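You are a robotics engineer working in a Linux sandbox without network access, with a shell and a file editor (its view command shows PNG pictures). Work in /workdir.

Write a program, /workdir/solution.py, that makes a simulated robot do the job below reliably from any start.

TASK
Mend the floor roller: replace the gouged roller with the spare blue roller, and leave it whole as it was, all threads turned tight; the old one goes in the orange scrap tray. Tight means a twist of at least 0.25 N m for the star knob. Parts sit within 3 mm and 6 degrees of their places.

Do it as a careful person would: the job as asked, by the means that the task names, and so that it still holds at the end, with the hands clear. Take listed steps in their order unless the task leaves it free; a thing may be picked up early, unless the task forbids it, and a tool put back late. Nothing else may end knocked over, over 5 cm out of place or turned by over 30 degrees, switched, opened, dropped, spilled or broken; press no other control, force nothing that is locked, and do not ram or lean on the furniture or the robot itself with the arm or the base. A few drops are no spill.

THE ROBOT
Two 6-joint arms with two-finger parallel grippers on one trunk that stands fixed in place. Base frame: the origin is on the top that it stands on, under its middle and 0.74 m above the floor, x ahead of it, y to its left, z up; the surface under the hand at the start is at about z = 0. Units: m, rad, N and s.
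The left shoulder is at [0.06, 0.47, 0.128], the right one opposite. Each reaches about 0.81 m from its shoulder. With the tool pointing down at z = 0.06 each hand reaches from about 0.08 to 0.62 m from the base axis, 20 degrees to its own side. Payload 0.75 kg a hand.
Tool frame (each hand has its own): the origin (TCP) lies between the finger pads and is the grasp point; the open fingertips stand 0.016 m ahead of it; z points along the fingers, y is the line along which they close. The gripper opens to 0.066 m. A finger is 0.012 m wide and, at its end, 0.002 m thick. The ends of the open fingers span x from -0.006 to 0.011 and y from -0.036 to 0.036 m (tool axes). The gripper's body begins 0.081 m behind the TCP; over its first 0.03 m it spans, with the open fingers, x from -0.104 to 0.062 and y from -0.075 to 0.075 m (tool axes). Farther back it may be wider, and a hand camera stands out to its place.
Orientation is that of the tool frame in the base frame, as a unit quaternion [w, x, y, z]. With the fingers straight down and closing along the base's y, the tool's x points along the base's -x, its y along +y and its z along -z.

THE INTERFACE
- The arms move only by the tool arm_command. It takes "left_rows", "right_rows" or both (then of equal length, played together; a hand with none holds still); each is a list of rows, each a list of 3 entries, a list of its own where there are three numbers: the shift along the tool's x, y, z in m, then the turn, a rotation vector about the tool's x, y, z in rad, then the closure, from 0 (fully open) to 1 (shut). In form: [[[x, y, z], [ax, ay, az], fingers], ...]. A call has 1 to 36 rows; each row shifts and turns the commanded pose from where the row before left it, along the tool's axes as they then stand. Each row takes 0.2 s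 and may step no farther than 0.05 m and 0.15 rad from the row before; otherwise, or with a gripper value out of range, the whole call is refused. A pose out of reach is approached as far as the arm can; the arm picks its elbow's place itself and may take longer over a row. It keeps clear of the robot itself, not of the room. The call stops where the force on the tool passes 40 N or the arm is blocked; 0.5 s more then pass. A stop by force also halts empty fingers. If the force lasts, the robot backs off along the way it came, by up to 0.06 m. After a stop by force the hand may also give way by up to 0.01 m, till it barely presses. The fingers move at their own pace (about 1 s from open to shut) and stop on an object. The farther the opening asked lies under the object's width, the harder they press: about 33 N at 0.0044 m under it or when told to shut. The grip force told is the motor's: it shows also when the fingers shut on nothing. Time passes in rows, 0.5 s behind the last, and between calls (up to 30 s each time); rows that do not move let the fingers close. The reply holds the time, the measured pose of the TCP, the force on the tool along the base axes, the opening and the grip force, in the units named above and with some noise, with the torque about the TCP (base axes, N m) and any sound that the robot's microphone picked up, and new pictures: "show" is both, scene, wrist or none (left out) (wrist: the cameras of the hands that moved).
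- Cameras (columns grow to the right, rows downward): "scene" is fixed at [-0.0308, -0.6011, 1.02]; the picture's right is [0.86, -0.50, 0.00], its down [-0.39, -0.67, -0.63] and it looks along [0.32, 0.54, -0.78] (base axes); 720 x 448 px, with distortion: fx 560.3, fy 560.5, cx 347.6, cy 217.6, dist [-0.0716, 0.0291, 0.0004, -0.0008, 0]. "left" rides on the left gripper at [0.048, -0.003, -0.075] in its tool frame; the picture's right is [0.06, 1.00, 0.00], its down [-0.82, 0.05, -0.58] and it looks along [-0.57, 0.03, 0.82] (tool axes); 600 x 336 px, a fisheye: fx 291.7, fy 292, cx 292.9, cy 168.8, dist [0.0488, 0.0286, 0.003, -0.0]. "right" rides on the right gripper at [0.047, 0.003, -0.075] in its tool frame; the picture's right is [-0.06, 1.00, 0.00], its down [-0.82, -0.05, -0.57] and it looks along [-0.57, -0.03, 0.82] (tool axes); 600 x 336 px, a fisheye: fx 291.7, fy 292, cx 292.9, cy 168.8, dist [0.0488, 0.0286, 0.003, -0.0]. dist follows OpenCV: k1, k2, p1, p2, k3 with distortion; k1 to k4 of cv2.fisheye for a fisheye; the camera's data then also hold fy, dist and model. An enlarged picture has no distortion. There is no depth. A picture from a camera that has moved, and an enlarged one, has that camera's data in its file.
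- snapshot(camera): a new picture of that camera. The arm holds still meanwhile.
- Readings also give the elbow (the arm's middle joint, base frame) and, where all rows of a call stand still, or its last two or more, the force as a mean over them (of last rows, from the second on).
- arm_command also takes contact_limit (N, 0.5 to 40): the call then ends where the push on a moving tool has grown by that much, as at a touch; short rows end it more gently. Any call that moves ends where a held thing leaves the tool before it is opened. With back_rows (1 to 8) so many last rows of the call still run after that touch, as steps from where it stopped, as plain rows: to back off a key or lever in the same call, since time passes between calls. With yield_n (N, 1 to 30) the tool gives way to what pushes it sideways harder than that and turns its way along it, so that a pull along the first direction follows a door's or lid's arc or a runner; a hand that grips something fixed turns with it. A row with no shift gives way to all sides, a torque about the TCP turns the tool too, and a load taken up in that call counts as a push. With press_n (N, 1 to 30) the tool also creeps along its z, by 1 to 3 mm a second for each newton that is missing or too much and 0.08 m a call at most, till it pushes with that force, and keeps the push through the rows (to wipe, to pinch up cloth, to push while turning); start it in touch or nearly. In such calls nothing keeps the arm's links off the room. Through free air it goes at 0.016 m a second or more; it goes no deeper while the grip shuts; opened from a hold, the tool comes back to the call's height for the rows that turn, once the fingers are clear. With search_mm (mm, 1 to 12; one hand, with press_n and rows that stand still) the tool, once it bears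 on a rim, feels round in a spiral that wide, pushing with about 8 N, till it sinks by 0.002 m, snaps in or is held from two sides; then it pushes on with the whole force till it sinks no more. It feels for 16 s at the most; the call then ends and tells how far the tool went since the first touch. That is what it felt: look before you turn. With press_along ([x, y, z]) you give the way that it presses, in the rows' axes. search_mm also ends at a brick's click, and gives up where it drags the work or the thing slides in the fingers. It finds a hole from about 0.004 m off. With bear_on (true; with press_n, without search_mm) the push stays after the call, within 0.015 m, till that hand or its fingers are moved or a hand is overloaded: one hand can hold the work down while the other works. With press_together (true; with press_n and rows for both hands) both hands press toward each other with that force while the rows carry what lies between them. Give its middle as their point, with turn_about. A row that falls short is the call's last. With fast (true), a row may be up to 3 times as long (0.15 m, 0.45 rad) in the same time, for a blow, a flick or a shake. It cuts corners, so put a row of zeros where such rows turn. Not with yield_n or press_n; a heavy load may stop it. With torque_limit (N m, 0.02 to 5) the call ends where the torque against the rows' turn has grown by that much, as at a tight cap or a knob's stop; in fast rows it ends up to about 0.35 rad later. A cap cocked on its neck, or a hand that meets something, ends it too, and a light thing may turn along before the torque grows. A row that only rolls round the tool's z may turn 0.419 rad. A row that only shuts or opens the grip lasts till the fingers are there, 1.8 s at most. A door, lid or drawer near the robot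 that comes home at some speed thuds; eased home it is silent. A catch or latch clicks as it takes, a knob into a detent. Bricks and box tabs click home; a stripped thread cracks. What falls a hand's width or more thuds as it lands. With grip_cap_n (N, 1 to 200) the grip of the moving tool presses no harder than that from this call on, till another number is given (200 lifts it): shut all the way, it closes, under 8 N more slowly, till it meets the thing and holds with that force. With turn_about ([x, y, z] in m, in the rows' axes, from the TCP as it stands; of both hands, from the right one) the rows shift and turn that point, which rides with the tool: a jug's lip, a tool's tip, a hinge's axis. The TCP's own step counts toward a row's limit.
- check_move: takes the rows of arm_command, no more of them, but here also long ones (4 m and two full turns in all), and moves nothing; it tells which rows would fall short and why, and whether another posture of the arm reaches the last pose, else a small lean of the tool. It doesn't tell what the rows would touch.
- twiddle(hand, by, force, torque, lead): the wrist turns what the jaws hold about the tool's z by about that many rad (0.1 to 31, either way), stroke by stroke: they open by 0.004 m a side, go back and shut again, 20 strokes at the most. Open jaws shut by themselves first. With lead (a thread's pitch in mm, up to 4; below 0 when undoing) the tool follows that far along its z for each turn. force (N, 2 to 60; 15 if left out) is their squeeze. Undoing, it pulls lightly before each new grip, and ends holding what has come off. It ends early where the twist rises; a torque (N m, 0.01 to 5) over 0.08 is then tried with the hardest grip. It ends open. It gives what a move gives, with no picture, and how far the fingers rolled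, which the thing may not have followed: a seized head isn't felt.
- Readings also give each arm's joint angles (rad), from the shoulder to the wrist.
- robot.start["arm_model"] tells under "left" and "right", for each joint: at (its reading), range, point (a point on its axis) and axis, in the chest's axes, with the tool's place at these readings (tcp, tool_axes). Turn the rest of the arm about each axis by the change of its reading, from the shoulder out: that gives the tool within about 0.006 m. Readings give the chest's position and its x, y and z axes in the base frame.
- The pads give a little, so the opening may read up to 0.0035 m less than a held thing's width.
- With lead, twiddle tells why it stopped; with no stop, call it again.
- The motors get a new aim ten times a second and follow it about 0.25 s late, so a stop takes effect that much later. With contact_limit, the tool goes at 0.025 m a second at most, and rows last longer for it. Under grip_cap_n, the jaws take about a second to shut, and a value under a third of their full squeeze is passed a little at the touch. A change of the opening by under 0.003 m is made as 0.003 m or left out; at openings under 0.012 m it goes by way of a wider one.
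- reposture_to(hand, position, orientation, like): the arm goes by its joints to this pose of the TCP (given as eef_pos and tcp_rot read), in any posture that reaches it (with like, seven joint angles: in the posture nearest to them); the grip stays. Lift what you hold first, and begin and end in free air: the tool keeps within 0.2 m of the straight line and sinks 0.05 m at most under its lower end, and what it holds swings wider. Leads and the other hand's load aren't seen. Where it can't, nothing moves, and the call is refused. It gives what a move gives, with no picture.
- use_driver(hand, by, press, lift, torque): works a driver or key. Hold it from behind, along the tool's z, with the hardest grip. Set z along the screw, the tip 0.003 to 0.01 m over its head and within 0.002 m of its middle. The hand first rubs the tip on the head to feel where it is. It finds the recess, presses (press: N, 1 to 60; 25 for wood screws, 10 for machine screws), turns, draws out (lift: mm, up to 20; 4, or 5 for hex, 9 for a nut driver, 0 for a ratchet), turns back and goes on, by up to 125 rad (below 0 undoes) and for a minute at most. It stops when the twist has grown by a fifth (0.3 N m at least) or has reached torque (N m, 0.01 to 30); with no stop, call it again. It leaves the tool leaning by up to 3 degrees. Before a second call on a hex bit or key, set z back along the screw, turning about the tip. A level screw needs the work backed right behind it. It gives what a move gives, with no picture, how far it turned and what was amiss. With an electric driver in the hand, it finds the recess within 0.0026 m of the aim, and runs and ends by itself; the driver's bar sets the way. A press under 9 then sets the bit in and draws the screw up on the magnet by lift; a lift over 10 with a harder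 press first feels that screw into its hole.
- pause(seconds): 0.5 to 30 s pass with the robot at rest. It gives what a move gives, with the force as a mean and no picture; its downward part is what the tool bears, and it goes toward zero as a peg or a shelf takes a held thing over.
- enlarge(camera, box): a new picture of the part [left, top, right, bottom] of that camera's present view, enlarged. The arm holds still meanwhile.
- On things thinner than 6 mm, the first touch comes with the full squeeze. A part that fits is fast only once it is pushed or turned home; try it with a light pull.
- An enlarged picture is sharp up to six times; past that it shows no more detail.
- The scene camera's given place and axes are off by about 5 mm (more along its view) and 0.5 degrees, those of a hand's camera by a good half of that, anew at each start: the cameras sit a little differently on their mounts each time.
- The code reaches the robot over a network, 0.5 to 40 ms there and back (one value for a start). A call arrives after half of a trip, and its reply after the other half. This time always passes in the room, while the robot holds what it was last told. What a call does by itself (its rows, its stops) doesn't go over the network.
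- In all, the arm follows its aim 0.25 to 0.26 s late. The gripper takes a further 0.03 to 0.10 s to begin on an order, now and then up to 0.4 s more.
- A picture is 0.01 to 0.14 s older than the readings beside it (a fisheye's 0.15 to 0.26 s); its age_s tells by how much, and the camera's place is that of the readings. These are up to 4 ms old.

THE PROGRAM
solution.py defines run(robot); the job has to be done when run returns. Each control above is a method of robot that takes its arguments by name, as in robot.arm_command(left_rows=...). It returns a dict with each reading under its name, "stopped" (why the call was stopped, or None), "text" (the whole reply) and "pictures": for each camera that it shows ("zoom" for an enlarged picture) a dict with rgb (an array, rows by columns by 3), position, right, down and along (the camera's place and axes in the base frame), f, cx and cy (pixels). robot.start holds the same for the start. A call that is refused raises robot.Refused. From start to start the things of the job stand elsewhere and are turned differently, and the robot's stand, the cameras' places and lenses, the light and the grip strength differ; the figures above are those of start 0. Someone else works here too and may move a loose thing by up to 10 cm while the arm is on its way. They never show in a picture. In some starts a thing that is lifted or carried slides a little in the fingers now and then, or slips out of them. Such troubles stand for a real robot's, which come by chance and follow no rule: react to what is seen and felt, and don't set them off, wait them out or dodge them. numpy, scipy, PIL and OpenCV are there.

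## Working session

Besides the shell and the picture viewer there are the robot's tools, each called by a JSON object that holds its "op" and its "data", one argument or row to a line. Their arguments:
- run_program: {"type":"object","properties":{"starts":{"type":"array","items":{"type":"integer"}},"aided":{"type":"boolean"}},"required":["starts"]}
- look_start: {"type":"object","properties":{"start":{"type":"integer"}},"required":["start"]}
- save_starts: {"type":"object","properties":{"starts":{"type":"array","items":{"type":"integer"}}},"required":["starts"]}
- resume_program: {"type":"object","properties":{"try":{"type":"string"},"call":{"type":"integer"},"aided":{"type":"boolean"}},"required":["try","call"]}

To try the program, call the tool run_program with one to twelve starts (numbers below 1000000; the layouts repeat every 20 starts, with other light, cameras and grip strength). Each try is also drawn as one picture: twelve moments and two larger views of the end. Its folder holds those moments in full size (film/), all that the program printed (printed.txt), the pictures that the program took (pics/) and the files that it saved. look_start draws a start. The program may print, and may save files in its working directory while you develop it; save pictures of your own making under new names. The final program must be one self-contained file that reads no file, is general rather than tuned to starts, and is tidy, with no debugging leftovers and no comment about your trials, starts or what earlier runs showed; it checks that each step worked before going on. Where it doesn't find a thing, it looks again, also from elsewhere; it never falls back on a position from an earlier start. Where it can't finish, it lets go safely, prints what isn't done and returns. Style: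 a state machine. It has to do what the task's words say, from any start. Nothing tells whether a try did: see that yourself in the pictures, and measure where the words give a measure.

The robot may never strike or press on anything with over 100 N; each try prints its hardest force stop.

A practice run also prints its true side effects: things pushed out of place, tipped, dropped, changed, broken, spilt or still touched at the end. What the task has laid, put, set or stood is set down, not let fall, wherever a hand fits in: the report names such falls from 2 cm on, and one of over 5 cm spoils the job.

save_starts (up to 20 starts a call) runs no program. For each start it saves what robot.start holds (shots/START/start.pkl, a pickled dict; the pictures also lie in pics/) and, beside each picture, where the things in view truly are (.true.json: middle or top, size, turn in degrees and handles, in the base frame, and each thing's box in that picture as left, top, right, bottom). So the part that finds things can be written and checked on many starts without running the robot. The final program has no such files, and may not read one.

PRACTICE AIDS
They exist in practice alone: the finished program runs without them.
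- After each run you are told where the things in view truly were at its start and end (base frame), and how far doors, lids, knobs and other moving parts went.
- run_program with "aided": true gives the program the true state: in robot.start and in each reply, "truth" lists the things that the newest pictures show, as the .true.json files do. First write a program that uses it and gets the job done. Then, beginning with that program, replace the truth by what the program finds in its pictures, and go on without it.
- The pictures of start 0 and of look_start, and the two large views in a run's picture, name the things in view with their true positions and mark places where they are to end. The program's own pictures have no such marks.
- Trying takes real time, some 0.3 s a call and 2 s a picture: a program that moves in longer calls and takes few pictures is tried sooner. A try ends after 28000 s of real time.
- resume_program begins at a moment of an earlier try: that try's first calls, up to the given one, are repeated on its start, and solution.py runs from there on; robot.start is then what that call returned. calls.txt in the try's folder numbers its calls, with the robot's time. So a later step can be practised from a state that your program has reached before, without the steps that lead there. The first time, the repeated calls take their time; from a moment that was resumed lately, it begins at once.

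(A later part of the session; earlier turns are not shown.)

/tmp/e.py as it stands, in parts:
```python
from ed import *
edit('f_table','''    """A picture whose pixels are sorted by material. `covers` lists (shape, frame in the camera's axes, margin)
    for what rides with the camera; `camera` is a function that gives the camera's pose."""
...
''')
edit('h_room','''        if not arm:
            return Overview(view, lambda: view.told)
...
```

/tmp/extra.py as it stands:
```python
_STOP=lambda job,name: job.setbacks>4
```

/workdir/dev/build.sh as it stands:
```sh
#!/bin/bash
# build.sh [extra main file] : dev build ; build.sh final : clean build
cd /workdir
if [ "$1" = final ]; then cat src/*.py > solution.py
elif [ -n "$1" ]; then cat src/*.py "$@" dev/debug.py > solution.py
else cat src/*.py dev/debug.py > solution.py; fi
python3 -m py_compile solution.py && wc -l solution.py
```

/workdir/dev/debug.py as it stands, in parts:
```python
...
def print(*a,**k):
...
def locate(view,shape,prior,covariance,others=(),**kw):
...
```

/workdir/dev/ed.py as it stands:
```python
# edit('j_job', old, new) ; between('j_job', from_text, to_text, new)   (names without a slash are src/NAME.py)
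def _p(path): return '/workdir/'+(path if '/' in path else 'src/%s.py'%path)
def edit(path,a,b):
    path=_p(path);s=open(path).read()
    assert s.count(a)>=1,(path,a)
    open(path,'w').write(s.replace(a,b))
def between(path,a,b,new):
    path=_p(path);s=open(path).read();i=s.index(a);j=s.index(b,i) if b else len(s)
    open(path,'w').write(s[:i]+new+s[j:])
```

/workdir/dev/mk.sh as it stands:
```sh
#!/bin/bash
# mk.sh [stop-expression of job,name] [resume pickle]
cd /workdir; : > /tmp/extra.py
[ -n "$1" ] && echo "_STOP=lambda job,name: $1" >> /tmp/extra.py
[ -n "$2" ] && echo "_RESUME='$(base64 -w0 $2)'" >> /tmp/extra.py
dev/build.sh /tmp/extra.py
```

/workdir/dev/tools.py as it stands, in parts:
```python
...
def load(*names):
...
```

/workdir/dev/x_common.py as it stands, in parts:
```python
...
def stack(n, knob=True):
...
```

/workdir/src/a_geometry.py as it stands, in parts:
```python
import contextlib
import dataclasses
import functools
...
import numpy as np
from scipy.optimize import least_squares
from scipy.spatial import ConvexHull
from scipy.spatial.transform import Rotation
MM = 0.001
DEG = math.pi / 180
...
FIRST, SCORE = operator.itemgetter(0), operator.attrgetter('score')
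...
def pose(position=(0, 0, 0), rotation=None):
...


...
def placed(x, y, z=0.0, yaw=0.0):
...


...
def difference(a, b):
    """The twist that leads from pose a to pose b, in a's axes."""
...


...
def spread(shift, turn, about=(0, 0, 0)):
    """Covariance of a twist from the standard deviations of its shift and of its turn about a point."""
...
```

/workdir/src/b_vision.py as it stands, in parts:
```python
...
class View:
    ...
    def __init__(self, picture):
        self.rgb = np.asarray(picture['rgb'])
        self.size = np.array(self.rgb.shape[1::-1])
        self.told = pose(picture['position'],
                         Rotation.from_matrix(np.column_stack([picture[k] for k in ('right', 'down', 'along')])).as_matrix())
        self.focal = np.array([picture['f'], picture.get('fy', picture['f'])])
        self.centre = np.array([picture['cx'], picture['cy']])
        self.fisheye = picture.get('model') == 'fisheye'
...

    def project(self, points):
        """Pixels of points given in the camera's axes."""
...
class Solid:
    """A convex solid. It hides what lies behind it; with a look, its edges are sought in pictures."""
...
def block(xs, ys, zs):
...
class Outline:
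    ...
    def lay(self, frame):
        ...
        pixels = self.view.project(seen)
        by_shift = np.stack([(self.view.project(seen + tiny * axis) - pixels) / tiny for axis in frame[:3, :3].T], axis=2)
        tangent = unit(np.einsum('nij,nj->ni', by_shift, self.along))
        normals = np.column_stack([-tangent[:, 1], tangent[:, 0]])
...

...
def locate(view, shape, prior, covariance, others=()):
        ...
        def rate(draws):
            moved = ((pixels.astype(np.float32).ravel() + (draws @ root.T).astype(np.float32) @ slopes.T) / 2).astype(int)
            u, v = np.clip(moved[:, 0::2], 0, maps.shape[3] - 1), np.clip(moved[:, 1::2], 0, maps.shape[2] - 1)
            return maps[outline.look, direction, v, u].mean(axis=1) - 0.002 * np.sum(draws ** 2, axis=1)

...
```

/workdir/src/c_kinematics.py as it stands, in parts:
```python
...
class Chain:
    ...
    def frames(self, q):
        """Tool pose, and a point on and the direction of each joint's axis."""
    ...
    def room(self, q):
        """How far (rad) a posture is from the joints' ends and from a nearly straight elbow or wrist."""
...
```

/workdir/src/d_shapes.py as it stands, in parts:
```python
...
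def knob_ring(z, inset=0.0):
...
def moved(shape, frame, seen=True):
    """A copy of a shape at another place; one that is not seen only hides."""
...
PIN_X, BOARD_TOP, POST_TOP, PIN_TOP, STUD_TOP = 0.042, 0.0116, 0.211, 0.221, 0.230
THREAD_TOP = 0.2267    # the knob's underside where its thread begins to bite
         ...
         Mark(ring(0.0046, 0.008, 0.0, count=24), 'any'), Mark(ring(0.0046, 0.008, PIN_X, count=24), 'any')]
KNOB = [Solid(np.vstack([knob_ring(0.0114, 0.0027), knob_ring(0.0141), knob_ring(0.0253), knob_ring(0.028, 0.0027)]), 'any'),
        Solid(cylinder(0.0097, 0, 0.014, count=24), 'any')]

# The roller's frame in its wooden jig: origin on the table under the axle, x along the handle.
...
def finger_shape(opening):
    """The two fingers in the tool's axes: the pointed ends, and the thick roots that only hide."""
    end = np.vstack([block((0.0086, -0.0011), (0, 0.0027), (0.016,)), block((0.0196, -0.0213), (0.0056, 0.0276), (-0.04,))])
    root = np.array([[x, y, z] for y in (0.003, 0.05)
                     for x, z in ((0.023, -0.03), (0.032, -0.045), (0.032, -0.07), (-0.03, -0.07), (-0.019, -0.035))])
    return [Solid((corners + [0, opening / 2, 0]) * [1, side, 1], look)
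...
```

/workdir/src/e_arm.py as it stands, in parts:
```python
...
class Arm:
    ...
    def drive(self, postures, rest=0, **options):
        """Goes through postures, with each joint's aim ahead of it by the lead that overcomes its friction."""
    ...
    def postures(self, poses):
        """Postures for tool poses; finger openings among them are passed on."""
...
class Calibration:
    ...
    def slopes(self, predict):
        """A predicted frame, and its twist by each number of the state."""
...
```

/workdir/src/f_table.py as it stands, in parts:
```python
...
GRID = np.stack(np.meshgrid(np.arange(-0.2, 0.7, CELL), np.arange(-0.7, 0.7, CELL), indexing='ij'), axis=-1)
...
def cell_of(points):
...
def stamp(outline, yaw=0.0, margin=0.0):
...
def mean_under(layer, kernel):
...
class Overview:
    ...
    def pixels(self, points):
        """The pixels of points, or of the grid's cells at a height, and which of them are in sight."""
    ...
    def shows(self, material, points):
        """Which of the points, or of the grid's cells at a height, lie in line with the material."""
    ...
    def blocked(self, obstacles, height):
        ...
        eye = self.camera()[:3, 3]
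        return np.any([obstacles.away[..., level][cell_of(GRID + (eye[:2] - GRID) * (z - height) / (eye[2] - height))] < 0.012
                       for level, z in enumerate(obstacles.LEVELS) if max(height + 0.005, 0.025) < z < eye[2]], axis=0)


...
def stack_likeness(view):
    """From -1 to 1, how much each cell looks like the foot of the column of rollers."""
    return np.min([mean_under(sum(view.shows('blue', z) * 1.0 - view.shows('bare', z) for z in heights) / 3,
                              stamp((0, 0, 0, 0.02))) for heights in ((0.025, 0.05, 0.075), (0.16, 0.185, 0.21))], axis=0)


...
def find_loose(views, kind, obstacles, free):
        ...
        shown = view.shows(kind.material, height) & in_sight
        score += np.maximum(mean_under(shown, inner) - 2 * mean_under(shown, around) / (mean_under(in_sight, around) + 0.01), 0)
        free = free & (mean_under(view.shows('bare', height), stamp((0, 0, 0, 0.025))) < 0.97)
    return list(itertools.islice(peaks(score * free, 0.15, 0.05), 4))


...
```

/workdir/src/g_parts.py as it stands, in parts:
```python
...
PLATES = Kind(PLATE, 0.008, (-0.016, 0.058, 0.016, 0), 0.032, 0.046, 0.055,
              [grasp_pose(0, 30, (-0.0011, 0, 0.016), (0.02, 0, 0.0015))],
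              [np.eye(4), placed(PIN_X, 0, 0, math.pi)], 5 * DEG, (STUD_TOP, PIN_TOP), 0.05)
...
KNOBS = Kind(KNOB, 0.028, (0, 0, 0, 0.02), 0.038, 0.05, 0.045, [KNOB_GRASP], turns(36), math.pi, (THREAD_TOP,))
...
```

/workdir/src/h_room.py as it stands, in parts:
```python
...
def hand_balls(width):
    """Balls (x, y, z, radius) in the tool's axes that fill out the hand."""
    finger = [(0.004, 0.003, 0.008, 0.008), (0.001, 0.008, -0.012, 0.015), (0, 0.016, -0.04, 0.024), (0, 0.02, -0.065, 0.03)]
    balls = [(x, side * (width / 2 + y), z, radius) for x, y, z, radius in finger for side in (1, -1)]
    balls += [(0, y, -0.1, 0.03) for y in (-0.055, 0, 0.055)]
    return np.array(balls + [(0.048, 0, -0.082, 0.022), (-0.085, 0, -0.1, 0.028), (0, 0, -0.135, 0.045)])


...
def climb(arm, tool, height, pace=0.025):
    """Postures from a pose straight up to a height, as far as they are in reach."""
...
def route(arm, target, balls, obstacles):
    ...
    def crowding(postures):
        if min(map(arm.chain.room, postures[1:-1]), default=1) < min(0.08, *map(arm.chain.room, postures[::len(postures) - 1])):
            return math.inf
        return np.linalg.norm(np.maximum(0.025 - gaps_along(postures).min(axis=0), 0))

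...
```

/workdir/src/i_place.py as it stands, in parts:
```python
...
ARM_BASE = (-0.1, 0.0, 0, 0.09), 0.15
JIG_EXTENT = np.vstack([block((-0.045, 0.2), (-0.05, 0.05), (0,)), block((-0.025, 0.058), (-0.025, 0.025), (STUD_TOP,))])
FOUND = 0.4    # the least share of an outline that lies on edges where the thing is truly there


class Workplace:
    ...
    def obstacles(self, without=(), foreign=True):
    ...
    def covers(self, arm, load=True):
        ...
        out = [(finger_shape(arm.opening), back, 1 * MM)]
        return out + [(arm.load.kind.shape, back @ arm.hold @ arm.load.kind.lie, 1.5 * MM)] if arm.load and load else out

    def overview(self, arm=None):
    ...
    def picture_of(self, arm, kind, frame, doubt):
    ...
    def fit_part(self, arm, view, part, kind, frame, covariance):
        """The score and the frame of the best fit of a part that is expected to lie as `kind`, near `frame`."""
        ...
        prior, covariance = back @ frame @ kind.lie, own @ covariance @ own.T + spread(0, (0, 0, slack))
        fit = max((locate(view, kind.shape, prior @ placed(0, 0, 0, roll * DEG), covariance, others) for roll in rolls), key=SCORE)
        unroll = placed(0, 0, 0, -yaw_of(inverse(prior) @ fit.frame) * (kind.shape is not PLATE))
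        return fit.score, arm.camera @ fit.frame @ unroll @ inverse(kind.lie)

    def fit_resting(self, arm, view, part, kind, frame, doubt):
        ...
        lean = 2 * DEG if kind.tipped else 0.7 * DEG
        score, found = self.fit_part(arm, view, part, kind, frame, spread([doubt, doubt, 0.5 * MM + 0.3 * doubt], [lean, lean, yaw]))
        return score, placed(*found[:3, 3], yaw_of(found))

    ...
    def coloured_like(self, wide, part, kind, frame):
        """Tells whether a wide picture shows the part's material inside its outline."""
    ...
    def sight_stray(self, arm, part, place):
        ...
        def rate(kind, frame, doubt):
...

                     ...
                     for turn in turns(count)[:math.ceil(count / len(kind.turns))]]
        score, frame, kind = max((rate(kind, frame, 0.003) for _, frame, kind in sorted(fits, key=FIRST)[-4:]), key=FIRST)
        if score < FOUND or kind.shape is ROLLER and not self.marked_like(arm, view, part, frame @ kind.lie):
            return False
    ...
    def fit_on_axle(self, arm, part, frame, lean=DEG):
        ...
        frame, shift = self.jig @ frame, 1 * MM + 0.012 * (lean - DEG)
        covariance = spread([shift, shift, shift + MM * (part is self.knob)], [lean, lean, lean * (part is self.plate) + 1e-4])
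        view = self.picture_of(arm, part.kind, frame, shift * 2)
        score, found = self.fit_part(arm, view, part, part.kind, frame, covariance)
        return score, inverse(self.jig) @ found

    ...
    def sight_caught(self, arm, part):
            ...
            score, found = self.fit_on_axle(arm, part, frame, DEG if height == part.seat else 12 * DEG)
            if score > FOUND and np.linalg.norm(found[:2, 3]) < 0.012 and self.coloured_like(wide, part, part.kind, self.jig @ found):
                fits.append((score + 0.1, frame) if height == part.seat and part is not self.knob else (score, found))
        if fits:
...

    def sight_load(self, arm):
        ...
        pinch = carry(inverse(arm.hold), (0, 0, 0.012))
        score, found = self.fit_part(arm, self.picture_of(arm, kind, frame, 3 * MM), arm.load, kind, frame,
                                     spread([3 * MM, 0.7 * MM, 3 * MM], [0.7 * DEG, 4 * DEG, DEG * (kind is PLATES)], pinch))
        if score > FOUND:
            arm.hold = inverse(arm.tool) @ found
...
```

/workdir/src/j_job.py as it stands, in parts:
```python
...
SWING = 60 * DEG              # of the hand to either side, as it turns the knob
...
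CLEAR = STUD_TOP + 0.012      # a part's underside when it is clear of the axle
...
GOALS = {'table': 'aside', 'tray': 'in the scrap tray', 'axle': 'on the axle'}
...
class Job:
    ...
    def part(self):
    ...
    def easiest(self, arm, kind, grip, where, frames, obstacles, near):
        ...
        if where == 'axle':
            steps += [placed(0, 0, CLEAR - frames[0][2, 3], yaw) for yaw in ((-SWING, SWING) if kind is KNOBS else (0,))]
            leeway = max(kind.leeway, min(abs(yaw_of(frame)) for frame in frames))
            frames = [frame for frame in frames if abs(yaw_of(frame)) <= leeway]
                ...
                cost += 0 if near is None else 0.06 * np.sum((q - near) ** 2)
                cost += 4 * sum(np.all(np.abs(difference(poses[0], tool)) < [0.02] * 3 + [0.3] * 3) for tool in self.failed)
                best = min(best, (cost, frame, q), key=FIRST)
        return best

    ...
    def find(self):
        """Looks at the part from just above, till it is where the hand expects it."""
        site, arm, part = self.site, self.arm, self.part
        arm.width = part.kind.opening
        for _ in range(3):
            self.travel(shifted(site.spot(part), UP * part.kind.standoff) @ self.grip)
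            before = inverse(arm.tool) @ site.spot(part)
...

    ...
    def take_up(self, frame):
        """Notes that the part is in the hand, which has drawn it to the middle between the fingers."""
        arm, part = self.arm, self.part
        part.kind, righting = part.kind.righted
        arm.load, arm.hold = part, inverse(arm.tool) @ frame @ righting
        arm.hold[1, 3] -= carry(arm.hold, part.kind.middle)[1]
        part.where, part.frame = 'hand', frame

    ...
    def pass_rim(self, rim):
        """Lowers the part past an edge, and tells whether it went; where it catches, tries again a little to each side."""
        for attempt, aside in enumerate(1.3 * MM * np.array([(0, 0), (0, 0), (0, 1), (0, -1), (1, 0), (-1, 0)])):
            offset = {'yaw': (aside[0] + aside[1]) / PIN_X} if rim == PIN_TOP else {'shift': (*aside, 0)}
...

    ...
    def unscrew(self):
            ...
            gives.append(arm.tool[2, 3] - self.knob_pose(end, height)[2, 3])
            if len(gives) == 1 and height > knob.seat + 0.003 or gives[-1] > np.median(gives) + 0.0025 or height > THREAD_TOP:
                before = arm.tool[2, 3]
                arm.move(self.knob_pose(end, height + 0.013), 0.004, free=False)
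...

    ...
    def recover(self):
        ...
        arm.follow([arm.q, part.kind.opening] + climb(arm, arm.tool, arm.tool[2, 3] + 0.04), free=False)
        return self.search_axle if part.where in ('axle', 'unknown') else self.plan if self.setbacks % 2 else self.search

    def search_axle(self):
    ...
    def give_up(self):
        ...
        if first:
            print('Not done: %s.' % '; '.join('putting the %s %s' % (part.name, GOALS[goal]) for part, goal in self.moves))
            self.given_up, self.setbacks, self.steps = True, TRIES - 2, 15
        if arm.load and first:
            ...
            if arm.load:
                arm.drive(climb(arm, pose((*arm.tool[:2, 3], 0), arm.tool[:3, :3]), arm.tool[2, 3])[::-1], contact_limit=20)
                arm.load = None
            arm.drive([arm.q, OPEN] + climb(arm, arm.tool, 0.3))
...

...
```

```bash
cd /workdir && python3 - <<'E'
s=open('/tmp/e.py').read()
i=s.index("edit('h_room'")
open('/tmp/e.py','w').write("from ed import *\n"+s[i:].replace("edit('h_room'","edit('i_place'"))
E
dev/py /tmp/e.py
cat > /tmp/e2.py <<'E'
from ed import *
edit('a_geometry','''import contextlib
''','''"""Mends the floor roller: takes off the star knob, side plate, outer roller and spacer, puts the gouged roller in the
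scrap tray, and builds the stack up again with the spare.

Things are found by their colours in wide pictures, and then exactly by fitting their shapes to the edges in enlarged
ones. Each look at the roller's jig also refines what is known of the errors in the arms' readings. `Job` is the state
machine; `Workplace` keeps what is known, and `Arm` drives an arm.
"""
import contextlib
''')
edit('a_geometry','from scipy.optimize import least_squares\n','')
edit('b_vision','''        self.told = pose(picture['position'],
                         Rotation.from_matrix(np.column_stack([picture[k] for k in ('right', 'down', 'along')])).as_matrix())
''','''        axes = np.column_stack([picture[k] for k in ('right', 'down', 'along')])
        self.told = pose(picture['position'], Rotation.from_matrix(axes).as_matrix())
''')
edit('b_vision','''        by_shift = np.stack([(self.view.project(seen + tiny * axis) - pixels) / tiny for axis in frame[:3, :3].T], axis=2)
''','''        by_shift = np.stack([self.view.project(seen + tiny * axis) - pixels for axis in frame[:3, :3].T], axis=2) / tiny
''')
edit('b_vision','''            moved = ((pixels.astype(np.float32).ravel() + (draws @ root.T).astype(np.float32) @ slopes.T) / 2).astype(int)
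            u, v = np.clip(moved[:, 0::2], 0, maps.shape[3] - 1), np.clip(moved[:, 1::2], 0, maps.shape[2] - 1)
''','''            at = ((pixels.astype(np.float32).ravel() + (draws @ root.T).astype(np.float32) @ slopes.T) / 2).astype(int)
            u, v = np.clip(at[:, 0::2], 0, maps.shape[3] - 1), np.clip(at[:, 1::2], 0, maps.shape[2] - 1)
''')
edit('d_shapes','''KNOB = [Solid(np.vstack([knob_ring(0.0114, 0.0027), knob_ring(0.0141), knob_ring(0.0253), knob_ring(0.028, 0.0027)]), 'any'),
''','''KNOB = [Solid(np.vstack([knob_ring(0.0114, 0.0027), knob_ring(0.0141), knob_ring(0.0253), knob_ring(0.028, 0.0027)]),
              'any'),
''')
edit('d_shapes','''    end = np.vstack([block((0.0086, -0.0011), (0, 0.0027), (0.016,)), block((0.0196, -0.0213), (0.0056, 0.0276), (-0.04,))])
''','''    end = np.vstack([block((0.0086, -0.0011), (0, 0.0027), (0.016,)),
                     block((0.0196, -0.0213), (0.0056, 0.0276), (-0.04,))])
''')
edit('f_table','''        return np.any([obstacles.away[..., level][cell_of(GRID + (eye[:2] - GRID) * (z - height) / (eye[2] - height))] < 0.012
                       for level, z in enumerate(obstacles.LEVELS) if max(height + 0.005, 0.025) < z < eye[2]], axis=0)
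''','''        slope = (eye[:2] - GRID) / (eye[2] - height)
        return np.any([obstacles.away[..., level][cell_of(GRID + slope * (z - height))] < 0.012
                       for level, z in enumerate(obstacles.LEVELS) if max(height + 0.005, 0.025) < z < eye[2]], axis=0)
''')
edit('f_table','''    return np.min([mean_under(sum(view.shows('blue', z) * 1.0 - view.shows('bare', z) for z in heights) / 3,
                              stamp((0, 0, 0, 0.02))) for heights in ((0.025, 0.05, 0.075), (0.16, 0.185, 0.21))], axis=0)
''','''    rollers = [sum(view.shows('blue', z) * 1.0 - view.shows('bare', z) for z in heights) / 3
               for heights in ((0.025, 0.05, 0.075), (0.16, 0.185, 0.21))]
    return np.min([mean_under(roller, stamp((0, 0, 0, 0.02))) for roller in rollers], axis=0)
''')
edit('f_table','''        score += np.maximum(mean_under(shown, inner) - 2 * mean_under(shown, around) / (mean_under(in_sight, around) + 0.01), 0)
''','''        outside = mean_under(shown, around) / (mean_under(in_sight, around) + 0.01)
        score += np.maximum(mean_under(shown, inner) - 2 * outside, 0)
''')
edit('h_room','''    finger = [(0.004, 0.003, 0.008, 0.008), (0.001, 0.008, -0.012, 0.015), (0, 0.016, -0.04, 0.024), (0, 0.02, -0.065, 0.03)]
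''','''    finger = [(0.004, 0.003, 0.008, 0.008), (0.001, 0.008, -0.012, 0.015), (0, 0.016, -0.04, 0.024),
              (0, 0.02, -0.065, 0.03)]
''')
edit('h_room','''        if min(map(arm.chain.room, postures[1:-1]), default=1) < min(0.08, *map(arm.chain.room, postures[::len(postures) - 1])):
            return math.inf
''','''        rooms = [arm.chain.room(q) for q in postures]
        if min(rooms) < min(0.08, rooms[0], rooms[-1]):
            return math.inf
''')
edit('i_place','''JIG_EXTENT = np.vstack([block((-0.045, 0.2), (-0.05, 0.05), (0,)), block((-0.025, 0.058), (-0.025, 0.025), (STUD_TOP,))])
''','''JIG_EXTENT = np.vstack([block((-0.045, 0.2), (-0.05, 0.05), (0,)),
                        block((-0.025, 0.058), (-0.025, 0.025), (STUD_TOP,))])
''')
edit('i_place','''        return out + [(arm.load.kind.shape, back @ arm.hold @ arm.load.kind.lie, 1.5 * MM)] if arm.load and load else out
''','''        if arm.load and load:
            out.append((arm.load.kind.shape, back @ arm.hold @ arm.load.kind.lie, 1.5 * MM))
        return out
''')
edit('i_place','''        fit = max((locate(view, kind.shape, prior @ placed(0, 0, 0, roll * DEG), covariance, others) for roll in rolls), key=SCORE)
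''','''        fit = max((locate(view, kind.shape, prior @ placed(0, 0, 0, roll * DEG), covariance, others)
                   for roll in rolls), key=SCORE)
''')
edit('i_place','''        score, found = self.fit_part(arm, view, part, kind, frame, spread([doubt, doubt, 0.5 * MM + 0.3 * doubt], [lean, lean, yaw]))
''','''        covariance = spread([doubt, doubt, 0.5 * MM + 0.3 * doubt], [lean, lean, yaw])
        score, found = self.fit_part(arm, view, part, kind, frame, covariance)
''')
edit('i_place','''        score, frame, kind = max((rate(kind, frame, 0.003) for _, frame, kind in sorted(fits, key=FIRST)[-4:]), key=FIRST)
''','''        fits = [rate(kind, frame, 0.003) for _, frame, kind in sorted(fits, key=FIRST)[-4:]]
        score, frame, kind = max(fits, key=FIRST)
''')
edit('i_place','''        covariance = spread([shift, shift, shift + MM * (part is self.knob)], [lean, lean, lean * (part is self.plate) + 1e-4])
''','''        covariance = spread([shift, shift, shift + MM * (part is self.knob)],
                            [lean, lean, lean * (part is self.plate) + 1e-4])
''')
edit('i_place','''            if score > FOUND and np.linalg.norm(found[:2, 3]) < 0.012 and self.coloured_like(wide, part, part.kind, self.jig @ found):
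''','''            if (score > FOUND and np.linalg.norm(found[:2, 3]) < 0.012
                    and self.coloured_like(wide, part, part.kind, self.jig @ found)):
''')
edit('i_place','''        score, found = self.fit_part(arm, self.picture_of(arm, kind, frame, 3 * MM), arm.load, kind, frame,
                                     spread([3 * MM, 0.7 * MM, 3 * MM], [0.7 * DEG, 4 * DEG, DEG * (kind is PLATES)], pinch))
''','''        covariance = spread([3 * MM, 0.7 * MM, 3 * MM], [0.7 * DEG, 4 * DEG, DEG * (kind is PLATES)], pinch)
        score, found = self.fit_part(arm, self.picture_of(arm, kind, frame, 3 * MM), arm.load, kind, frame, covariance)
''')
edit('j_job','''            steps += [placed(0, 0, CLEAR - frames[0][2, 3], yaw) for yaw in ((-SWING, SWING) if kind is KNOBS else (0,))]
''','''            swings = (-SWING, SWING) if kind is KNOBS else (0,)
            steps += [placed(0, 0, CLEAR - frames[0][2, 3], yaw) for yaw in swings]
''')
edit('j_job','''                cost += 4 * sum(np.all(np.abs(difference(poses[0], tool)) < [0.02] * 3 + [0.3] * 3) for tool in self.failed)
''','''                cost += 4 * sum(np.all(np.abs(difference(poses[0], tool)) < [0.02] * 3 + [0.3] * 3)
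                                for tool in self.failed)
''')
edit('j_job','''        """Lowers the part past an edge, and tells whether it went; where it catches, tries again a little to each side."""
''','''        """Lowers the part past an edge, and tells whether it went; where it catches, tries a little to each side."""
''')
edit('j_job','''            if len(gives) == 1 and height > knob.seat + 0.003 or gives[-1] > np.median(gives) + 0.0025 or height > THREAD_TOP:
''','''            loose_before = len(gives) == 1 and height > knob.seat + 0.003
            if loose_before or gives[-1] > np.median(gives) + 0.0025 or height > THREAD_TOP:
''')
edit('j_job','''        return self.search_axle if part.where in ('axle', 'unknown') else self.plan if self.setbacks % 2 else self.search
''','''        if part.where in ('axle', 'unknown'):
            return self.search_axle
        return self.plan if self.setbacks % 2 else self.search
''')
edit('j_job','''            print('Not done: %s.' % '; '.join('putting the %s %s' % (part.name, GOALS[goal]) for part, goal in self.moves))
''','''            undone = ['putting the %s %s' % (part.name, GOALS[goal]) for part, goal in self.moves]
            print('Not done: %s.' % '; '.join(undone))
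''')
edit('j_job','''                arm.drive(climb(arm, pose((*arm.tool[:2, 3], 0), arm.tool[:3, :3]), arm.tool[2, 3])[::-1], contact_limit=20)
''','''                below = pose((*arm.tool[:2, 3], 0), arm.tool[:3, :3])
                arm.drive(climb(arm, below, arm.tool[2, 3])[::-1], contact_limit=20)
''')
edit('j_job','''        site, arm, part = self.site, self.arm, self.part
        if arm.load:
            frame = arm.tool @ arm.hold
''','''        arm, part = self.arm, self.part
        if arm.load:
            frame = arm.tool @ arm.hold
''')
E
dev/py /tmp/e2.py; python3 dev/unused.py; dev/mk.sh "job.setbacks>4"
```

```text
never loaded: ['_']
unused in hides {'eye', 'grow'}
2262 solution.py
```

{"op": "run_program", "data": {
  "starts": [200,201,203,205,209,210,212,214,217,202,211,219]
}}

```text
start 200: the program ran to its end; ended at 627 s after 350 calls; force stops 0; side effects: none; picture: runs/026_start200/film.png
truly, at the start (base frame, m): blue roller middle [0.3, 0.05, 0.049], turned -90.0 degrees; nylon spacer middle [0.3, 0.05, 0.082], turned -90.0 degrees; spare blue roller middle [0.198, -0.027, 0.029], turned 62.0 degrees; nylon spacer middle [0.3, 0.05, 0.148], turned -90.0 degrees; blue roller middle [0.3, 0.05, 0.181], turned -90.0 degrees; side plate bar middle [0.321, 0.05, 0.215], turned -90.0 degrees; star knob middle [0.3, 0.05, 0.233], turned -90.0 degrees; gouged roller middle [0.3, 0.05, 0.115], turned -90.0 degrees; scrap top [0.331, -0.153, 0.004], turned 88.0 degrees; roller leaflet middle [0.502, 0.407, 0.133], turned -74.0 degrees; orange scrap tray middle [0.331, -0.153, 0.015], turned 88.0 degrees
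truly, at the end (base frame, m): blue roller middle [0.3, 0.05, 0.049], turned -90.0 degrees; nylon spacer middle [0.3, 0.05, 0.082], turned -90.0 degrees; spare blue roller middle [0.299, 0.051, 0.115], turned 52.0 degrees; blue roller middle [0.3, 0.05, 0.181], turned -90.0 degrees; side plate bar middle [0.32, 0.05, 0.215], turned -90.0 degrees; star knob middle [0.3, 0.05, 0.233], turned -102.0 degrees; gouged roller middle [0.335, -0.152, 0.033], turned -107.0 degrees; scrap top [0.331, -0.153, 0.004], turned 88.0 degrees; roller leaflet middle [0.502, 0.407, 0.133], turned -74.0 degrees
The floor roller is mended.
real 909 s, calls 350

start 201: the program ran to its end; ended at 294 s after 152 calls; force stops 0; side effects: jr gouged is still touched; picture: runs/026_start201/film.png
truly, at the start (base frame, m): blue roller middle [0.25, 0.1, 0.049], turned -90.0 degrees; nylon spacer middle [0.25, 0.1, 0.082], turned -90.0 degrees; spare blue roller middle [0.285, -0.016, 0.029], turned -58.0 degrees; nylon spacer middle [0.25, 0.1, 0.148], turned -90.0 degrees; blue roller middle [0.25, 0.1, 0.181], turned -90.0 degrees; side plate bar middle [0.271, 0.1, 0.215], turned -90.0 degrees; star knob middle [0.25, 0.1, 0.233], turned -90.0 degrees; gouged roller middle [0.25, 0.1, 0.115], turned -90.0 degrees; scrap top [0.241, -0.163, 0.004], turned -126.0 degrees; hand roller frame middle [0.4, 0.1, 0.121], turned -90.0 degrees; roller leaflet middle [0.482, 0.433, 0.133], turned -90.0 degrees; orange scrap tray middle [0.241, -0.163, 0.015], turned -126.0 degrees
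truly, at the end (base frame, m): blue roller middle [0.25, 0.1, 0.049], turned -90.0 degrees; nylon spacer middle [0.25, 0.1, 0.082], turned -90.0 degrees; spare blue roller middle [0.285, -0.016, 0.029], turned -58.0 degrees; nylon spacer middle [0.318, 0.224, 0.004], turned -101.0 degrees; blue roller middle [0.026, 0.217, 0.029], turned -81.0 degrees; side plate bar middle [0.248, 0.285, 0.004], turned -32.0 degrees; star knob middle [0.108, 0.151, 0.014], turned -100.0 degrees; gouged roller middle [0.252, 0.098, 0.293], turned -90.0 degrees; scrap top [0.241, -0.163, 0.004], turned -126.0 degrees; hand roller frame middle [0.399, 0.1, 0.121], turned -90.0 degrees; orange scrap tray middle [0.241, -0.163, 0.015], turned -126.0 degrees
dev stop at recover
real 424 s, calls 152

start 203: the program ran to its end; ended at 652 s after 363 calls; force stops 0; side effects: none; picture: runs/026_start203/film.png
truly, at the start (base frame, m): blue roller middle [0.2, 0.0, 0.049], turned -90.0 degrees; nylon spacer middle [0.2, 0.0, 0.082], turned -90.0 degrees; spare blue roller middle [0.194, -0.098, 0.029], turned -94.0 degrees; nylon spacer middle [0.2, 0.0, 0.148], turned -90.0 degrees; blue roller middle [0.2, 0.0, 0.181], turned -90.0 degrees; side plate bar middle [0.221, 0.0, 0.215], turned -90.0 degrees; star knob middle [0.2, 0.0, 0.233], turned -90.0 degrees; gouged roller middle [0.2, 0.0, 0.115], turned -90.0 degrees; scrap top [0.3, -0.27, 0.004], turned -90.0 degrees; roller leaflet middle [0.421, 0.312, 0.133], turned -108.0 degrees; hand roller frame middle [0.35, 0.0, 0.121], turned -90.0 degrees; orange scrap tray middle [0.3, -0.27, 0.015], turned -90.0 degrees
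truly, at the end (base frame, m): blue roller middle [0.2, 0.0, 0.049], turned -90.0 degrees; nylon spacer middle [0.2, 0.0, 0.082], turned -90.0 degrees; spare blue roller middle [0.2, 0.0, 0.115], turned -73.0 degrees; nylon spacer middle [0.2, 0.0, 0.148], turned -92.0 degrees; blue roller middle [0.199, 0.0, 0.181], turned -94.0 degrees; side plate bar middle [0.221, 0.0, 0.215], turned -89.0 degrees; star knob middle [0.2, 0.0, 0.233], turned -106.0 degrees; gouged roller middle [0.298, -0.276, 0.033], turned -127.0 degrees; scrap top [0.3, -0.27, 0.004], turned -90.0 degrees; roller leaflet middle [0.421, 0.312, 0.133], turned -108.0 degrees; orange scrap tray middle [0.3, -0.27, 0.015], turned -90.0 degrees
The floor roller is mended.
real 977 s, calls 363

start 205: the program ran to its end; ended at 657 s after 365 calls; force stops 0; side effects: none; picture: runs/026_start205/film.png
truly, at the start (base frame, m): blue roller middle [0.3, 0.05, 0.049], turned -90.0 degrees; nylon spacer middle [0.3, 0.05, 0.082], turned -90.0 degrees; spare blue roller middle [0.114, -0.067, 0.029], turned -178.0 degrees; nylon spacer middle [0.3, 0.05, 0.148], turned -90.0 degrees; blue roller middle [0.3, 0.05, 0.181], turned -90.0 degrees; side plate bar middle [0.321, 0.05, 0.215], turned -90.0 degrees; star knob middle [0.3, 0.05, 0.233], turned -90.0 degrees; gouged roller middle [0.3, 0.05, 0.115], turned -90.0 degrees; scrap top [0.4, -0.22, 0.004], turned -90.0 degrees; roller leaflet middle [0.569, 0.4, 0.133], turned -78.0 degrees; orange scrap tray middle [0.4, -0.22, 0.015], turned -90.0 degrees
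truly, at the end (base frame, m): blue roller middle [0.3, 0.05, 0.049], turned -90.0 degrees; nylon spacer middle [0.3, 0.05, 0.082], turned -90.0 degrees; spare blue roller middle [0.3, 0.05, 0.115], turned 12.0 degrees; nylon spacer middle [0.3, 0.05, 0.148], turned -99.0 degrees; blue roller middle [0.3, 0.05, 0.181], turned 1.0 degrees; side plate bar middle [0.32, 0.051, 0.215], turned -90.0 degrees; star knob middle [0.3, 0.05, 0.233], turned -129.0 degrees; gouged roller middle [0.404, -0.22, 0.033], turned -120.0 degrees; scrap top [0.4, -0.22, 0.004], turned -90.0 degrees; roller leaflet middle [0.569, 0.4, 0.133], turned -78.0 degrees; orange scrap tray middle [0.4, -0.22, 0.015], turned -90.0 degrees
The floor roller is mended.
real 1017 s, calls 365

start 209: the program ran to its end; ended at 707 s after 377 calls; force stops 0; side effects: none; picture: runs/026_start209/film.png
truly, at the start (base frame, m): blue roller middle [0.25, 0.1, 0.049], turned -90.0 degrees; nylon spacer middle [0.25, 0.1, 0.082], turned -90.0 degrees; spare blue roller middle [0.175, -0.038, 0.029], turned -107.0 degrees; nylon spacer middle [0.25, 0.1, 0.148], turned -90.0 degrees; blue roller middle [0.25, 0.1, 0.181], turned -90.0 degrees; side plate bar middle [0.271, 0.1, 0.215], turned -90.0 degrees; star knob middle [0.25, 0.1, 0.233], turned -90.0 degrees; gouged roller middle [0.25, 0.1, 0.115], turned -90.0 degrees; scrap top [0.35, -0.17, 0.004], turned -90.0 degrees; roller leaflet middle [0.475, 0.428, 0.133], turned -91.0 degrees; hand roller frame middle [0.4, 0.1, 0.121], turned -90.0 degrees; orange scrap tray middle [0.35, -0.17, 0.015], turned -90.0 degrees
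truly, at the end (base frame, m): blue roller middle [0.25, 0.1, 0.049], turned -90.0 degrees; nylon spacer middle [0.25, 0.1, 0.082], turned -90.0 degrees; spare blue roller middle [0.25, 0.1, 0.115], turned -88.0 degrees; nylon spacer middle [0.25, 0.1, 0.148], turned -81.0 degrees; blue roller middle [0.25, 0.1, 0.181], turned -80.0 degrees; side plate bar middle [0.271, 0.1, 0.215], turned -90.0 degrees; star knob middle [0.25, 0.1, 0.233], turned -106.0 degrees; gouged roller middle [0.357, -0.164, 0.033], turned 108.0 degrees; scrap top [0.35, -0.17, 0.004], turned -90.0 degrees; roller leaflet middle [0.475, 0.428, 0.133], turned -91.0 degrees
The floor roller is mended.
real 1038 s, calls 377

start 210: the program ran to its end; ended at 316 s after 158 calls; force stops 0; side effects: jr gouged is still touched; picture: runs/026_start210/film.png
truly, at the start (base frame, m): blue roller middle [0.2, 0.1, 0.049], turned -90.0 degrees; spare blue roller middle [0.205, -0.027, 0.029], turned -39.0 degrees; blue roller middle [0.2, 0.1, 0.181], turned -90.0 degrees; side plate bar middle [0.221, 0.1, 0.215], turned -90.0 degrees; star knob middle [0.2, 0.1, 0.233], turned -90.0 degrees; gouged roller middle [0.2, 0.1, 0.115], turned -90.0 degrees; scrap top [0.3, -0.17, 0.004], turned -90.0 degrees; hand roller frame middle [0.35, 0.1, 0.121], turned -90.0 degrees; roller leaflet middle [0.384, 0.392, 0.133], turned -107.0 degrees; orange scrap tray middle [0.3, -0.17, 0.015], turned -90.0 degrees
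truly, at the end (base frame, m): blue roller middle [0.2, 0.101, 0.049], turned -90.0 degrees; nylon spacer middle [0.2, 0.101, 0.082], turned -90.0 degrees; spare blue roller middle [0.205, -0.027, 0.029], turned -39.0 degrees; nylon spacer middle [0.03, 0.221, 0.004], turned -131.0 degrees; blue roller middle [0.138, -0.18, 0.029], turned -150.0 degrees; side plate bar middle [0.149, 0.235, 0.004], turned -91.0 degrees; star knob middle [0.066, 0.152, 0.014], turned -106.0 degrees; gouged roller middle [0.2, 0.098, 0.297], turned -90.0 degrees; scrap top [0.3, -0.17, 0.004], turned -90.0 degrees; hand roller frame middle [0.349, 0.1, 0.121], turned -90.0 degrees; roller leaflet middle [0.384, 0.392, 0.133], turned -107.0 degrees; orange scrap tray middle [0.3, -0.17, 0.015], turned -90.0 degrees
dev stop at recover
real 441 s, calls 158

start 212: the program ran to its end; ended at 717 s after 400 calls; force stops 0; side effects: none; picture: runs/026_start212/film.png
truly, at the start (base frame, m): blue roller middle [0.25, 0.1, 0.049], turned -90.0 degrees; nylon spacer middle [0.25, 0.1, 0.082], turned -90.0 degrees; spare blue roller middle [0.129, -0.132, 0.029], turned -153.0 degrees; nylon spacer middle [0.25, 0.1, 0.148], turned -90.0 degrees; blue roller middle [0.25, 0.1, 0.181], turned -90.0 degrees; side plate bar middle [0.271, 0.1, 0.215], turned -90.0 degrees; star knob middle [0.25, 0.1, 0.233], turned -90.0 degrees; gouged roller middle [0.25, 0.1, 0.115], turned -90.0 degrees; scrap top [0.323, -0.071, 0.004], turned 81.0 degrees; hand roller frame middle [0.4, 0.1, 0.121], turned -90.0 degrees; roller leaflet middle [0.439, 0.449, 0.133], turned -108.0 degrees
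truly, at the end (base frame, m): blue roller middle [0.25, 0.1, 0.049], turned -90.0 degrees; nylon spacer middle [0.25, 0.101, 0.082], turned -90.0 degrees; spare blue roller middle [0.249, 0.1, 0.115], turned -153.0 degrees; nylon spacer middle [0.25, 0.101, 0.148], turned -81.0 degrees; blue roller middle [0.25, 0.101, 0.181], turned -100.0 degrees; side plate bar middle [0.271, 0.101, 0.215], turned -90.0 degrees; star knob middle [0.25, 0.1, 0.233], turned -106.0 degrees; gouged roller middle [0.329, -0.075, 0.033], turned -118.0 degrees; scrap top [0.323, -0.071, 0.004], turned 81.0 degrees; roller leaflet middle [0.439, 0.449, 0.133], turned -108.0 degrees; hand roller frame middle [0.399, 0.1, 0.121], turned -90.0 degrees
The floor roller is mended.
real 1101 s, calls 400

start 214: the program ran to its end; ended at 662 s after 348 calls; force stops 0; side effects: none; picture: runs/026_start214/film.png
truly, at the start (base frame, m): blue roller middle [0.25, 0.1, 0.049], turned -90.0 degrees; nylon spacer middle [0.25, 0.1, 0.082], turned -90.0 degrees; spare blue roller middle [0.132, -0.152, 0.029], turned -120.0 degrees; nylon spacer middle [0.25, 0.1, 0.148], turned -90.0 degrees; blue roller middle [0.25, 0.1, 0.181], turned -90.0 degrees; side plate bar middle [0.271, 0.1, 0.215], turned -90.0 degrees; star knob middle [0.25, 0.1, 0.233], turned -90.0 degrees; gouged roller middle [0.25, 0.1, 0.115], turned -90.0 degrees; scrap top [0.35, -0.17, 0.004], turned -90.0 degrees; roller leaflet middle [0.475, 0.401, 0.133], turned -81.0 degrees; hand roller frame middle [0.4, 0.1, 0.121], turned -90.0 degrees; orange scrap tray middle [0.35, -0.17, 0.015], turned -90.0 degrees
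truly, at the end (base frame, m): blue roller middle [0.25, 0.1, 0.049], turned -90.0 degrees; spare blue roller middle [0.25, 0.101, 0.115], turned -99.0 degrees; blue roller middle [0.25, 0.1, 0.181], turned -110.0 degrees; side plate bar middle [0.271, 0.1, 0.215], turned -89.0 degrees; star knob middle [0.25, 0.1, 0.233], turned -100.0 degrees; gouged roller middle [0.353, -0.168, 0.033], turned -130.0 degrees; scrap top [0.35, -0.17, 0.004], turned -90.0 degrees; roller leaflet middle [0.475, 0.401, 0.133], turned -81.0 degrees; hand roller frame middle [0.399, 0.1, 0.121], turned -90.0 degrees
The floor roller is mended.
real 958 s, calls 348

start 217: the program ran to its end; ended at 705 s after 386 calls; force stops 0; side effects: none; picture: runs/026_start217/film.png
truly, at the start (base frame, m): blue roller middle [0.25, 0.1, 0.049], turned -90.0 degrees; nylon spacer middle [0.25, 0.1, 0.082], turned -90.0 degrees; spare blue roller middle [0.17, -0.171, 0.029], turned 118.0 degrees; nylon spacer middle [0.25, 0.1, 0.148], turned -90.0 degrees; blue roller middle [0.25, 0.1, 0.181], turned -90.0 degrees; side plate bar middle [0.271, 0.1, 0.215], turned -90.0 degrees; star knob middle [0.25, 0.1, 0.233], turned -90.0 degrees; gouged roller middle [0.25, 0.1, 0.115], turned -90.0 degrees; scrap top [0.297, -0.09, 0.004], turned 81.0 degrees; hand roller frame middle [0.4, 0.1, 0.121], turned -90.0 degrees; orange scrap tray middle [0.297, -0.09, 0.015], turned 81.0 degrees
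truly, at the end (base frame, m): blue roller middle [0.25, 0.101, 0.049], turned -91.0 degrees; nylon spacer middle [0.25, 0.101, 0.082], turned -92.0 degrees; spare blue roller middle [0.25, 0.101, 0.115], turned 172.0 degrees; nylon spacer middle [0.25, 0.1, 0.148], turned -96.0 degrees; blue roller middle [0.25, 0.1, 0.181], turned -93.0 degrees; side plate bar middle [0.271, 0.1, 0.215], turned -90.0 degrees; star knob middle [0.25, 0.1, 0.233], turned -138.0 degrees; gouged roller middle [0.294, -0.097, 0.033], turned -130.0 degrees; scrap top [0.297, -0.09, 0.004], turned 81.0 degrees; roller leaflet middle [0.453, 0.438, 0.133], turned -75.0 degrees; hand roller frame middle [0.4, 0.1, 0.121], turned -90.0 degrees
The floor roller is mended.
real 1037 s, calls 386

start 202: the program ran to its end; ended at 648 s after 351 calls; force stops 0; side effects: none; picture: runs/026_start202/film.png
truly, at the start (base frame, m): blue roller middle [0.3, 0.1, 0.049], turned -90.0 degrees; nylon spacer middle [0.3, 0.1, 0.082], turned -90.0 degrees; spare blue roller middle [0.346, -0.012, 0.029], turned 83.0 degrees; nylon spacer middle [0.3, 0.1, 0.148], turned -90.0 degrees; blue roller middle [0.3, 0.1, 0.181], turned -90.0 degrees; side plate bar middle [0.321, 0.1, 0.215], turned -90.0 degrees; star knob middle [0.3, 0.1, 0.233], turned -90.0 degrees; gouged roller middle [0.3, 0.1, 0.115], turned -90.0 degrees; scrap top [0.291, -0.152, 0.004], turned 47.0 degrees; roller leaflet middle [0.566, 0.406, 0.133], turned -86.0 degrees; hand roller frame middle [0.45, 0.1, 0.121], turned -90.0 degrees
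truly, at the end (base frame, m): blue roller middle [0.3, 0.1, 0.049], turned -90.0 degrees; nylon spacer middle [0.3, 0.101, 0.082], turned -90.0 degrees; spare blue roller middle [0.3, 0.1, 0.115], turned 83.0 degrees; blue roller middle [0.3, 0.1, 0.181], turned -90.0 degrees; side plate bar middle [0.321, 0.1, 0.215], turned -90.0 degrees; star knob middle [0.3, 0.1, 0.233], turned -105.0 degrees; gouged roller middle [0.299, -0.155, 0.033], turned -154.0 degrees; scrap top [0.291, -0.152, 0.004], turned 47.0 degrees; roller leaflet middle [0.566, 0.406, 0.133], turned -86.0 degrees
The floor roller is mended.
real 960 s, calls 351

start 211: the program ran to its end; ended at 707 s after 384 calls; force stops 0; side effects: none; picture: runs/026_start211/film.png
truly, at the start (base frame, m): blue roller middle [0.25, 0.0, 0.049], turned -90.0 degrees; nylon spacer middle [0.25, 0.0, 0.082], turned -90.0 degrees; spare blue roller middle [0.329, 0.092, 0.029], turned 100.0 degrees; blue roller middle [0.25, 0.0, 0.181], turned -90.0 degrees; side plate bar middle [0.271, 0.0, 0.215], turned -90.0 degrees; star knob middle [0.25, 0.0, 0.233], turned -90.0 degrees; gouged roller middle [0.25, 0.0, 0.115], turned -90.0 degrees; scrap top [0.318, -0.135, 0.004], turned -88.0 degrees; roller leaflet middle [0.447, 0.366, 0.133], turned -72.0 degrees
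truly, at the end (base frame, m): blue roller middle [0.25, 0.0, 0.049], turned -90.0 degrees; nylon spacer middle [0.25, 0.0, 0.082], turned -90.0 degrees; spare blue roller middle [0.25, 0.0, 0.115], turned 157.0 degrees; nylon spacer middle [0.25, 0.0, 0.148], turned -92.0 degrees; blue roller middle [0.25, 0.0, 0.181], turned -91.0 degrees; side plate bar middle [0.271, 0.0, 0.215], turned -89.0 degrees; star knob middle [0.25, 0.0, 0.233], turned -101.0 degrees; gouged roller middle [0.325, -0.136, 0.033], turned -91.0 degrees; scrap top [0.318, -0.135, 0.004], turned -89.0 degrees; roller leaflet middle [0.447, 0.366, 0.133], turned -72.0 degrees
The floor roller is mended.
real 1020 s, calls 384

start 219: the program ran to its end; ended at 643 s after 357 calls; force stops 0; side effects: none; picture: runs/026_start219/film.png
truly, at the start (base frame, m): blue roller middle [0.25, 0.1, 0.049], turned -90.0 degrees; nylon spacer middle [0.25, 0.1, 0.082], turned -90.0 degrees; spare blue roller middle [0.291, -0.032, 0.029], turned 175.0 degrees; nylon spacer middle [0.25, 0.1, 0.148], turned -90.0 degrees; blue roller middle [0.25, 0.1, 0.181], turned -90.0 degrees; side plate bar middle [0.271, 0.1, 0.215], turned -90.0 degrees; star knob middle [0.25, 0.1, 0.233], turned -90.0 degrees; gouged roller middle [0.25, 0.1, 0.115], turned -90.0 degrees; scrap top [0.35, -0.17, 0.004], turned -90.0 degrees; hand roller frame middle [0.4, 0.1, 0.121], turned -90.0 degrees; roller leaflet middle [0.487, 0.385, 0.133], turned -99.0 degrees; orange scrap tray middle [0.35, -0.17, 0.015], turned -90.0 degrees
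truly, at the end (base frame, m): blue roller middle [0.25, 0.1, 0.049], turned -90.0 degrees; nylon spacer middle [0.25, 0.1, 0.082], turned -90.0 degrees; spare blue roller middle [0.25, 0.1, 0.115], turned -163.0 degrees; nylon spacer middle [0.25, 0.1, 0.148], turned -91.0 degrees; blue roller middle [0.25, 0.1, 0.181], turned -99.0 degrees; side plate bar middle [0.271, 0.1, 0.215], turned -91.0 degrees; star knob middle [0.25, 0.1, 0.233], turned -95.0 degrees; gouged roller middle [0.352, -0.175, 0.033], turned -124.0 degrees; scrap top [0.35, -0.17, 0.004], turned -90.0 degrees; roller leaflet middle [0.487, 0.385, 0.133], turned -99.0 degrees; hand roller frame middle [0.4, 0.1, 0.121], turned -90.0 degrees
The floor roller is mended.
real 953 s, calls 357
```

```bash
cd /workdir && grep -h "!!" runs/026_*/log.txt | sort | uniq -c | cut -c1-160; for r in runs/026_*; do echo -n "$r: "; grep "tray in place\|in tray:" $r/log.txt | tr '\n' ' '; echo; done; tail -22 runs/026_start201/log.txt | cut -c1-170
```

```text
      1 [109]    !! Setback('the left arm was stopped: stopped in row 7 (left hand): the held thing left the tool; the commanded pose is now the measured one')
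      1 [144]    !! Setback("a pose is out of the left arm's reach")
      1 [146]    !! Setback("a pose is out of the left arm's reach")
      1 [148]    !! Setback("a pose is out of the left arm's reach")
      2 [150]    !! Setback("a pose is out of the left arm's reach")
      2 [152]    !! Setback("a pose is out of the left arm's reach")
      1 [154]    !! Setback("a pose is out of the left arm's reach")
      1 [156]    !! Setback("a pose is out of the left arm's reach")
      1 [158]    !! Setback("a pose is out of the left arm's reach")
      1 [223]    !! Setback('the left arm was stopped: stopped in row 4 (left hand): the held thing left the tool; the commanded pose is now the measured one')
      1 [252]    !! Setback('the side plate has not come up')
      1 [253]    !! Setback('the left arm was stopped: stopped in row 1 (left hand): the held thing left the tool; the commanded pose is now the measured one')
runs/026_start200: [148]    tray in place True [-5.  3.] [157]    in tray: orange 22 bare 0 
runs/026_start201: 
runs/026_start202: [147]    tray in place True [-14.  -1.] [157]    in tray: orange 22 bare 0 
runs/026_start203: [160]    tray in place True [-0.  8.] [169]    in tray: orange 22 bare 0 
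runs/026_start205: [150]    tray in place True [-4.  1.] [159]    in tray: orange 21 bare 1 
runs/026_start209: [168]    tray in place True [-7. -1.] [178]    in tray: orange 21 bare 0 
runs/026_start210: 
runs/026_start211: [151]    tray in place True [-7.  7.] [161]    in tray: orange 21 bare 0 
runs/026_start212: [151]    tray in place True [-5. -0.] [161]    in tray: orange 22 bare 0 
runs/026_start214: [155]    tray in place True [-3.  3.] [164]    in tray: orange 22 bare 0 
runs/026_start217: [144]    tray in place True [1. 1.] [153]    in tray: orange 22 bare 0 
runs/026_start219: [149]    tray in place True [-5.  8.] [158]    in tray: orange 22 bare 0 
[145] == bring gouged roller -> tray left t 288 cpu 17
[146]    sync True dt 0.8 moved [-0.  2. -2.  0.  2.  0.] None
[146]    !! Setback("a pose is out of the left arm's reach")
[146] == recover gouged roller -> tray left t 289 cpu 17
[146] == lift gouged roller -> tray left t 289 cpu 17
[147]   lift l 2 t 290 [244.  98. 302.] miss [ 0.4 -0.4 -0.8] [-0.2 -0.2 -0.1] held [  0.8  -2.6 254.1] lead [  0.  -3. -22.  -9.   9.  -8.] F [-1. 12. -7.] Mz -0.22 t6 -
[147] == bring gouged roller -> tray left t 290 cpu 17
[148]    sync True dt 0.7 moved [ 0.  2. -6. -1.  3. -7.] None
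[148]    !! Setback("a pose is out of the left arm's reach")
[148] == recover gouged roller -> tray left t 291 cpu 17
[148] == lift gouged roller -> tray left t 291 cpu 18
[149]   lift l 2 t 292 [244.  97. 307.] miss [-0.2 -0.4 -0.3] [ 0.1  0.1 -0.1] held [  0.4  -3.1 259.8] lead [ -0.  -6. -16. -11.   3.  -0.] F [-0. 12. -8.] Mz -0.19 t6 -
[149] == bring gouged roller -> tray left t 292 cpu 18
[150]    sync True dt 0.7 moved [ 0.  0. -1. -0.  0. -1.] None
[150]    !! Setback("a pose is out of the left arm's reach")
[150] == recover gouged roller -> tray left t 292 cpu 18
[150] == lift gouged roller -> tray left t 292 cpu 18
[151]   lift l 2 t 294 [244.  97. 311.] miss [ 0.  -0.5 -1.1] [ 0.1  0.  -0.1] held [  0.4  -3.6 263.8] lead [ -0.  -6. -19. -10.   5.  -3.] F [-1. 13. -7.] Mz -0.19 t6 -
[151] == bring gouged roller -> tray left t 294 cpu 18
[152]    sync True dt 0.7 moved [-0.  0. -1. -0.  1. -2.] None
[152]    !! Setback("a pose is out of the left arm's reach")
[152] == recover gouged roller -> tray left t 294 cpu 18
```

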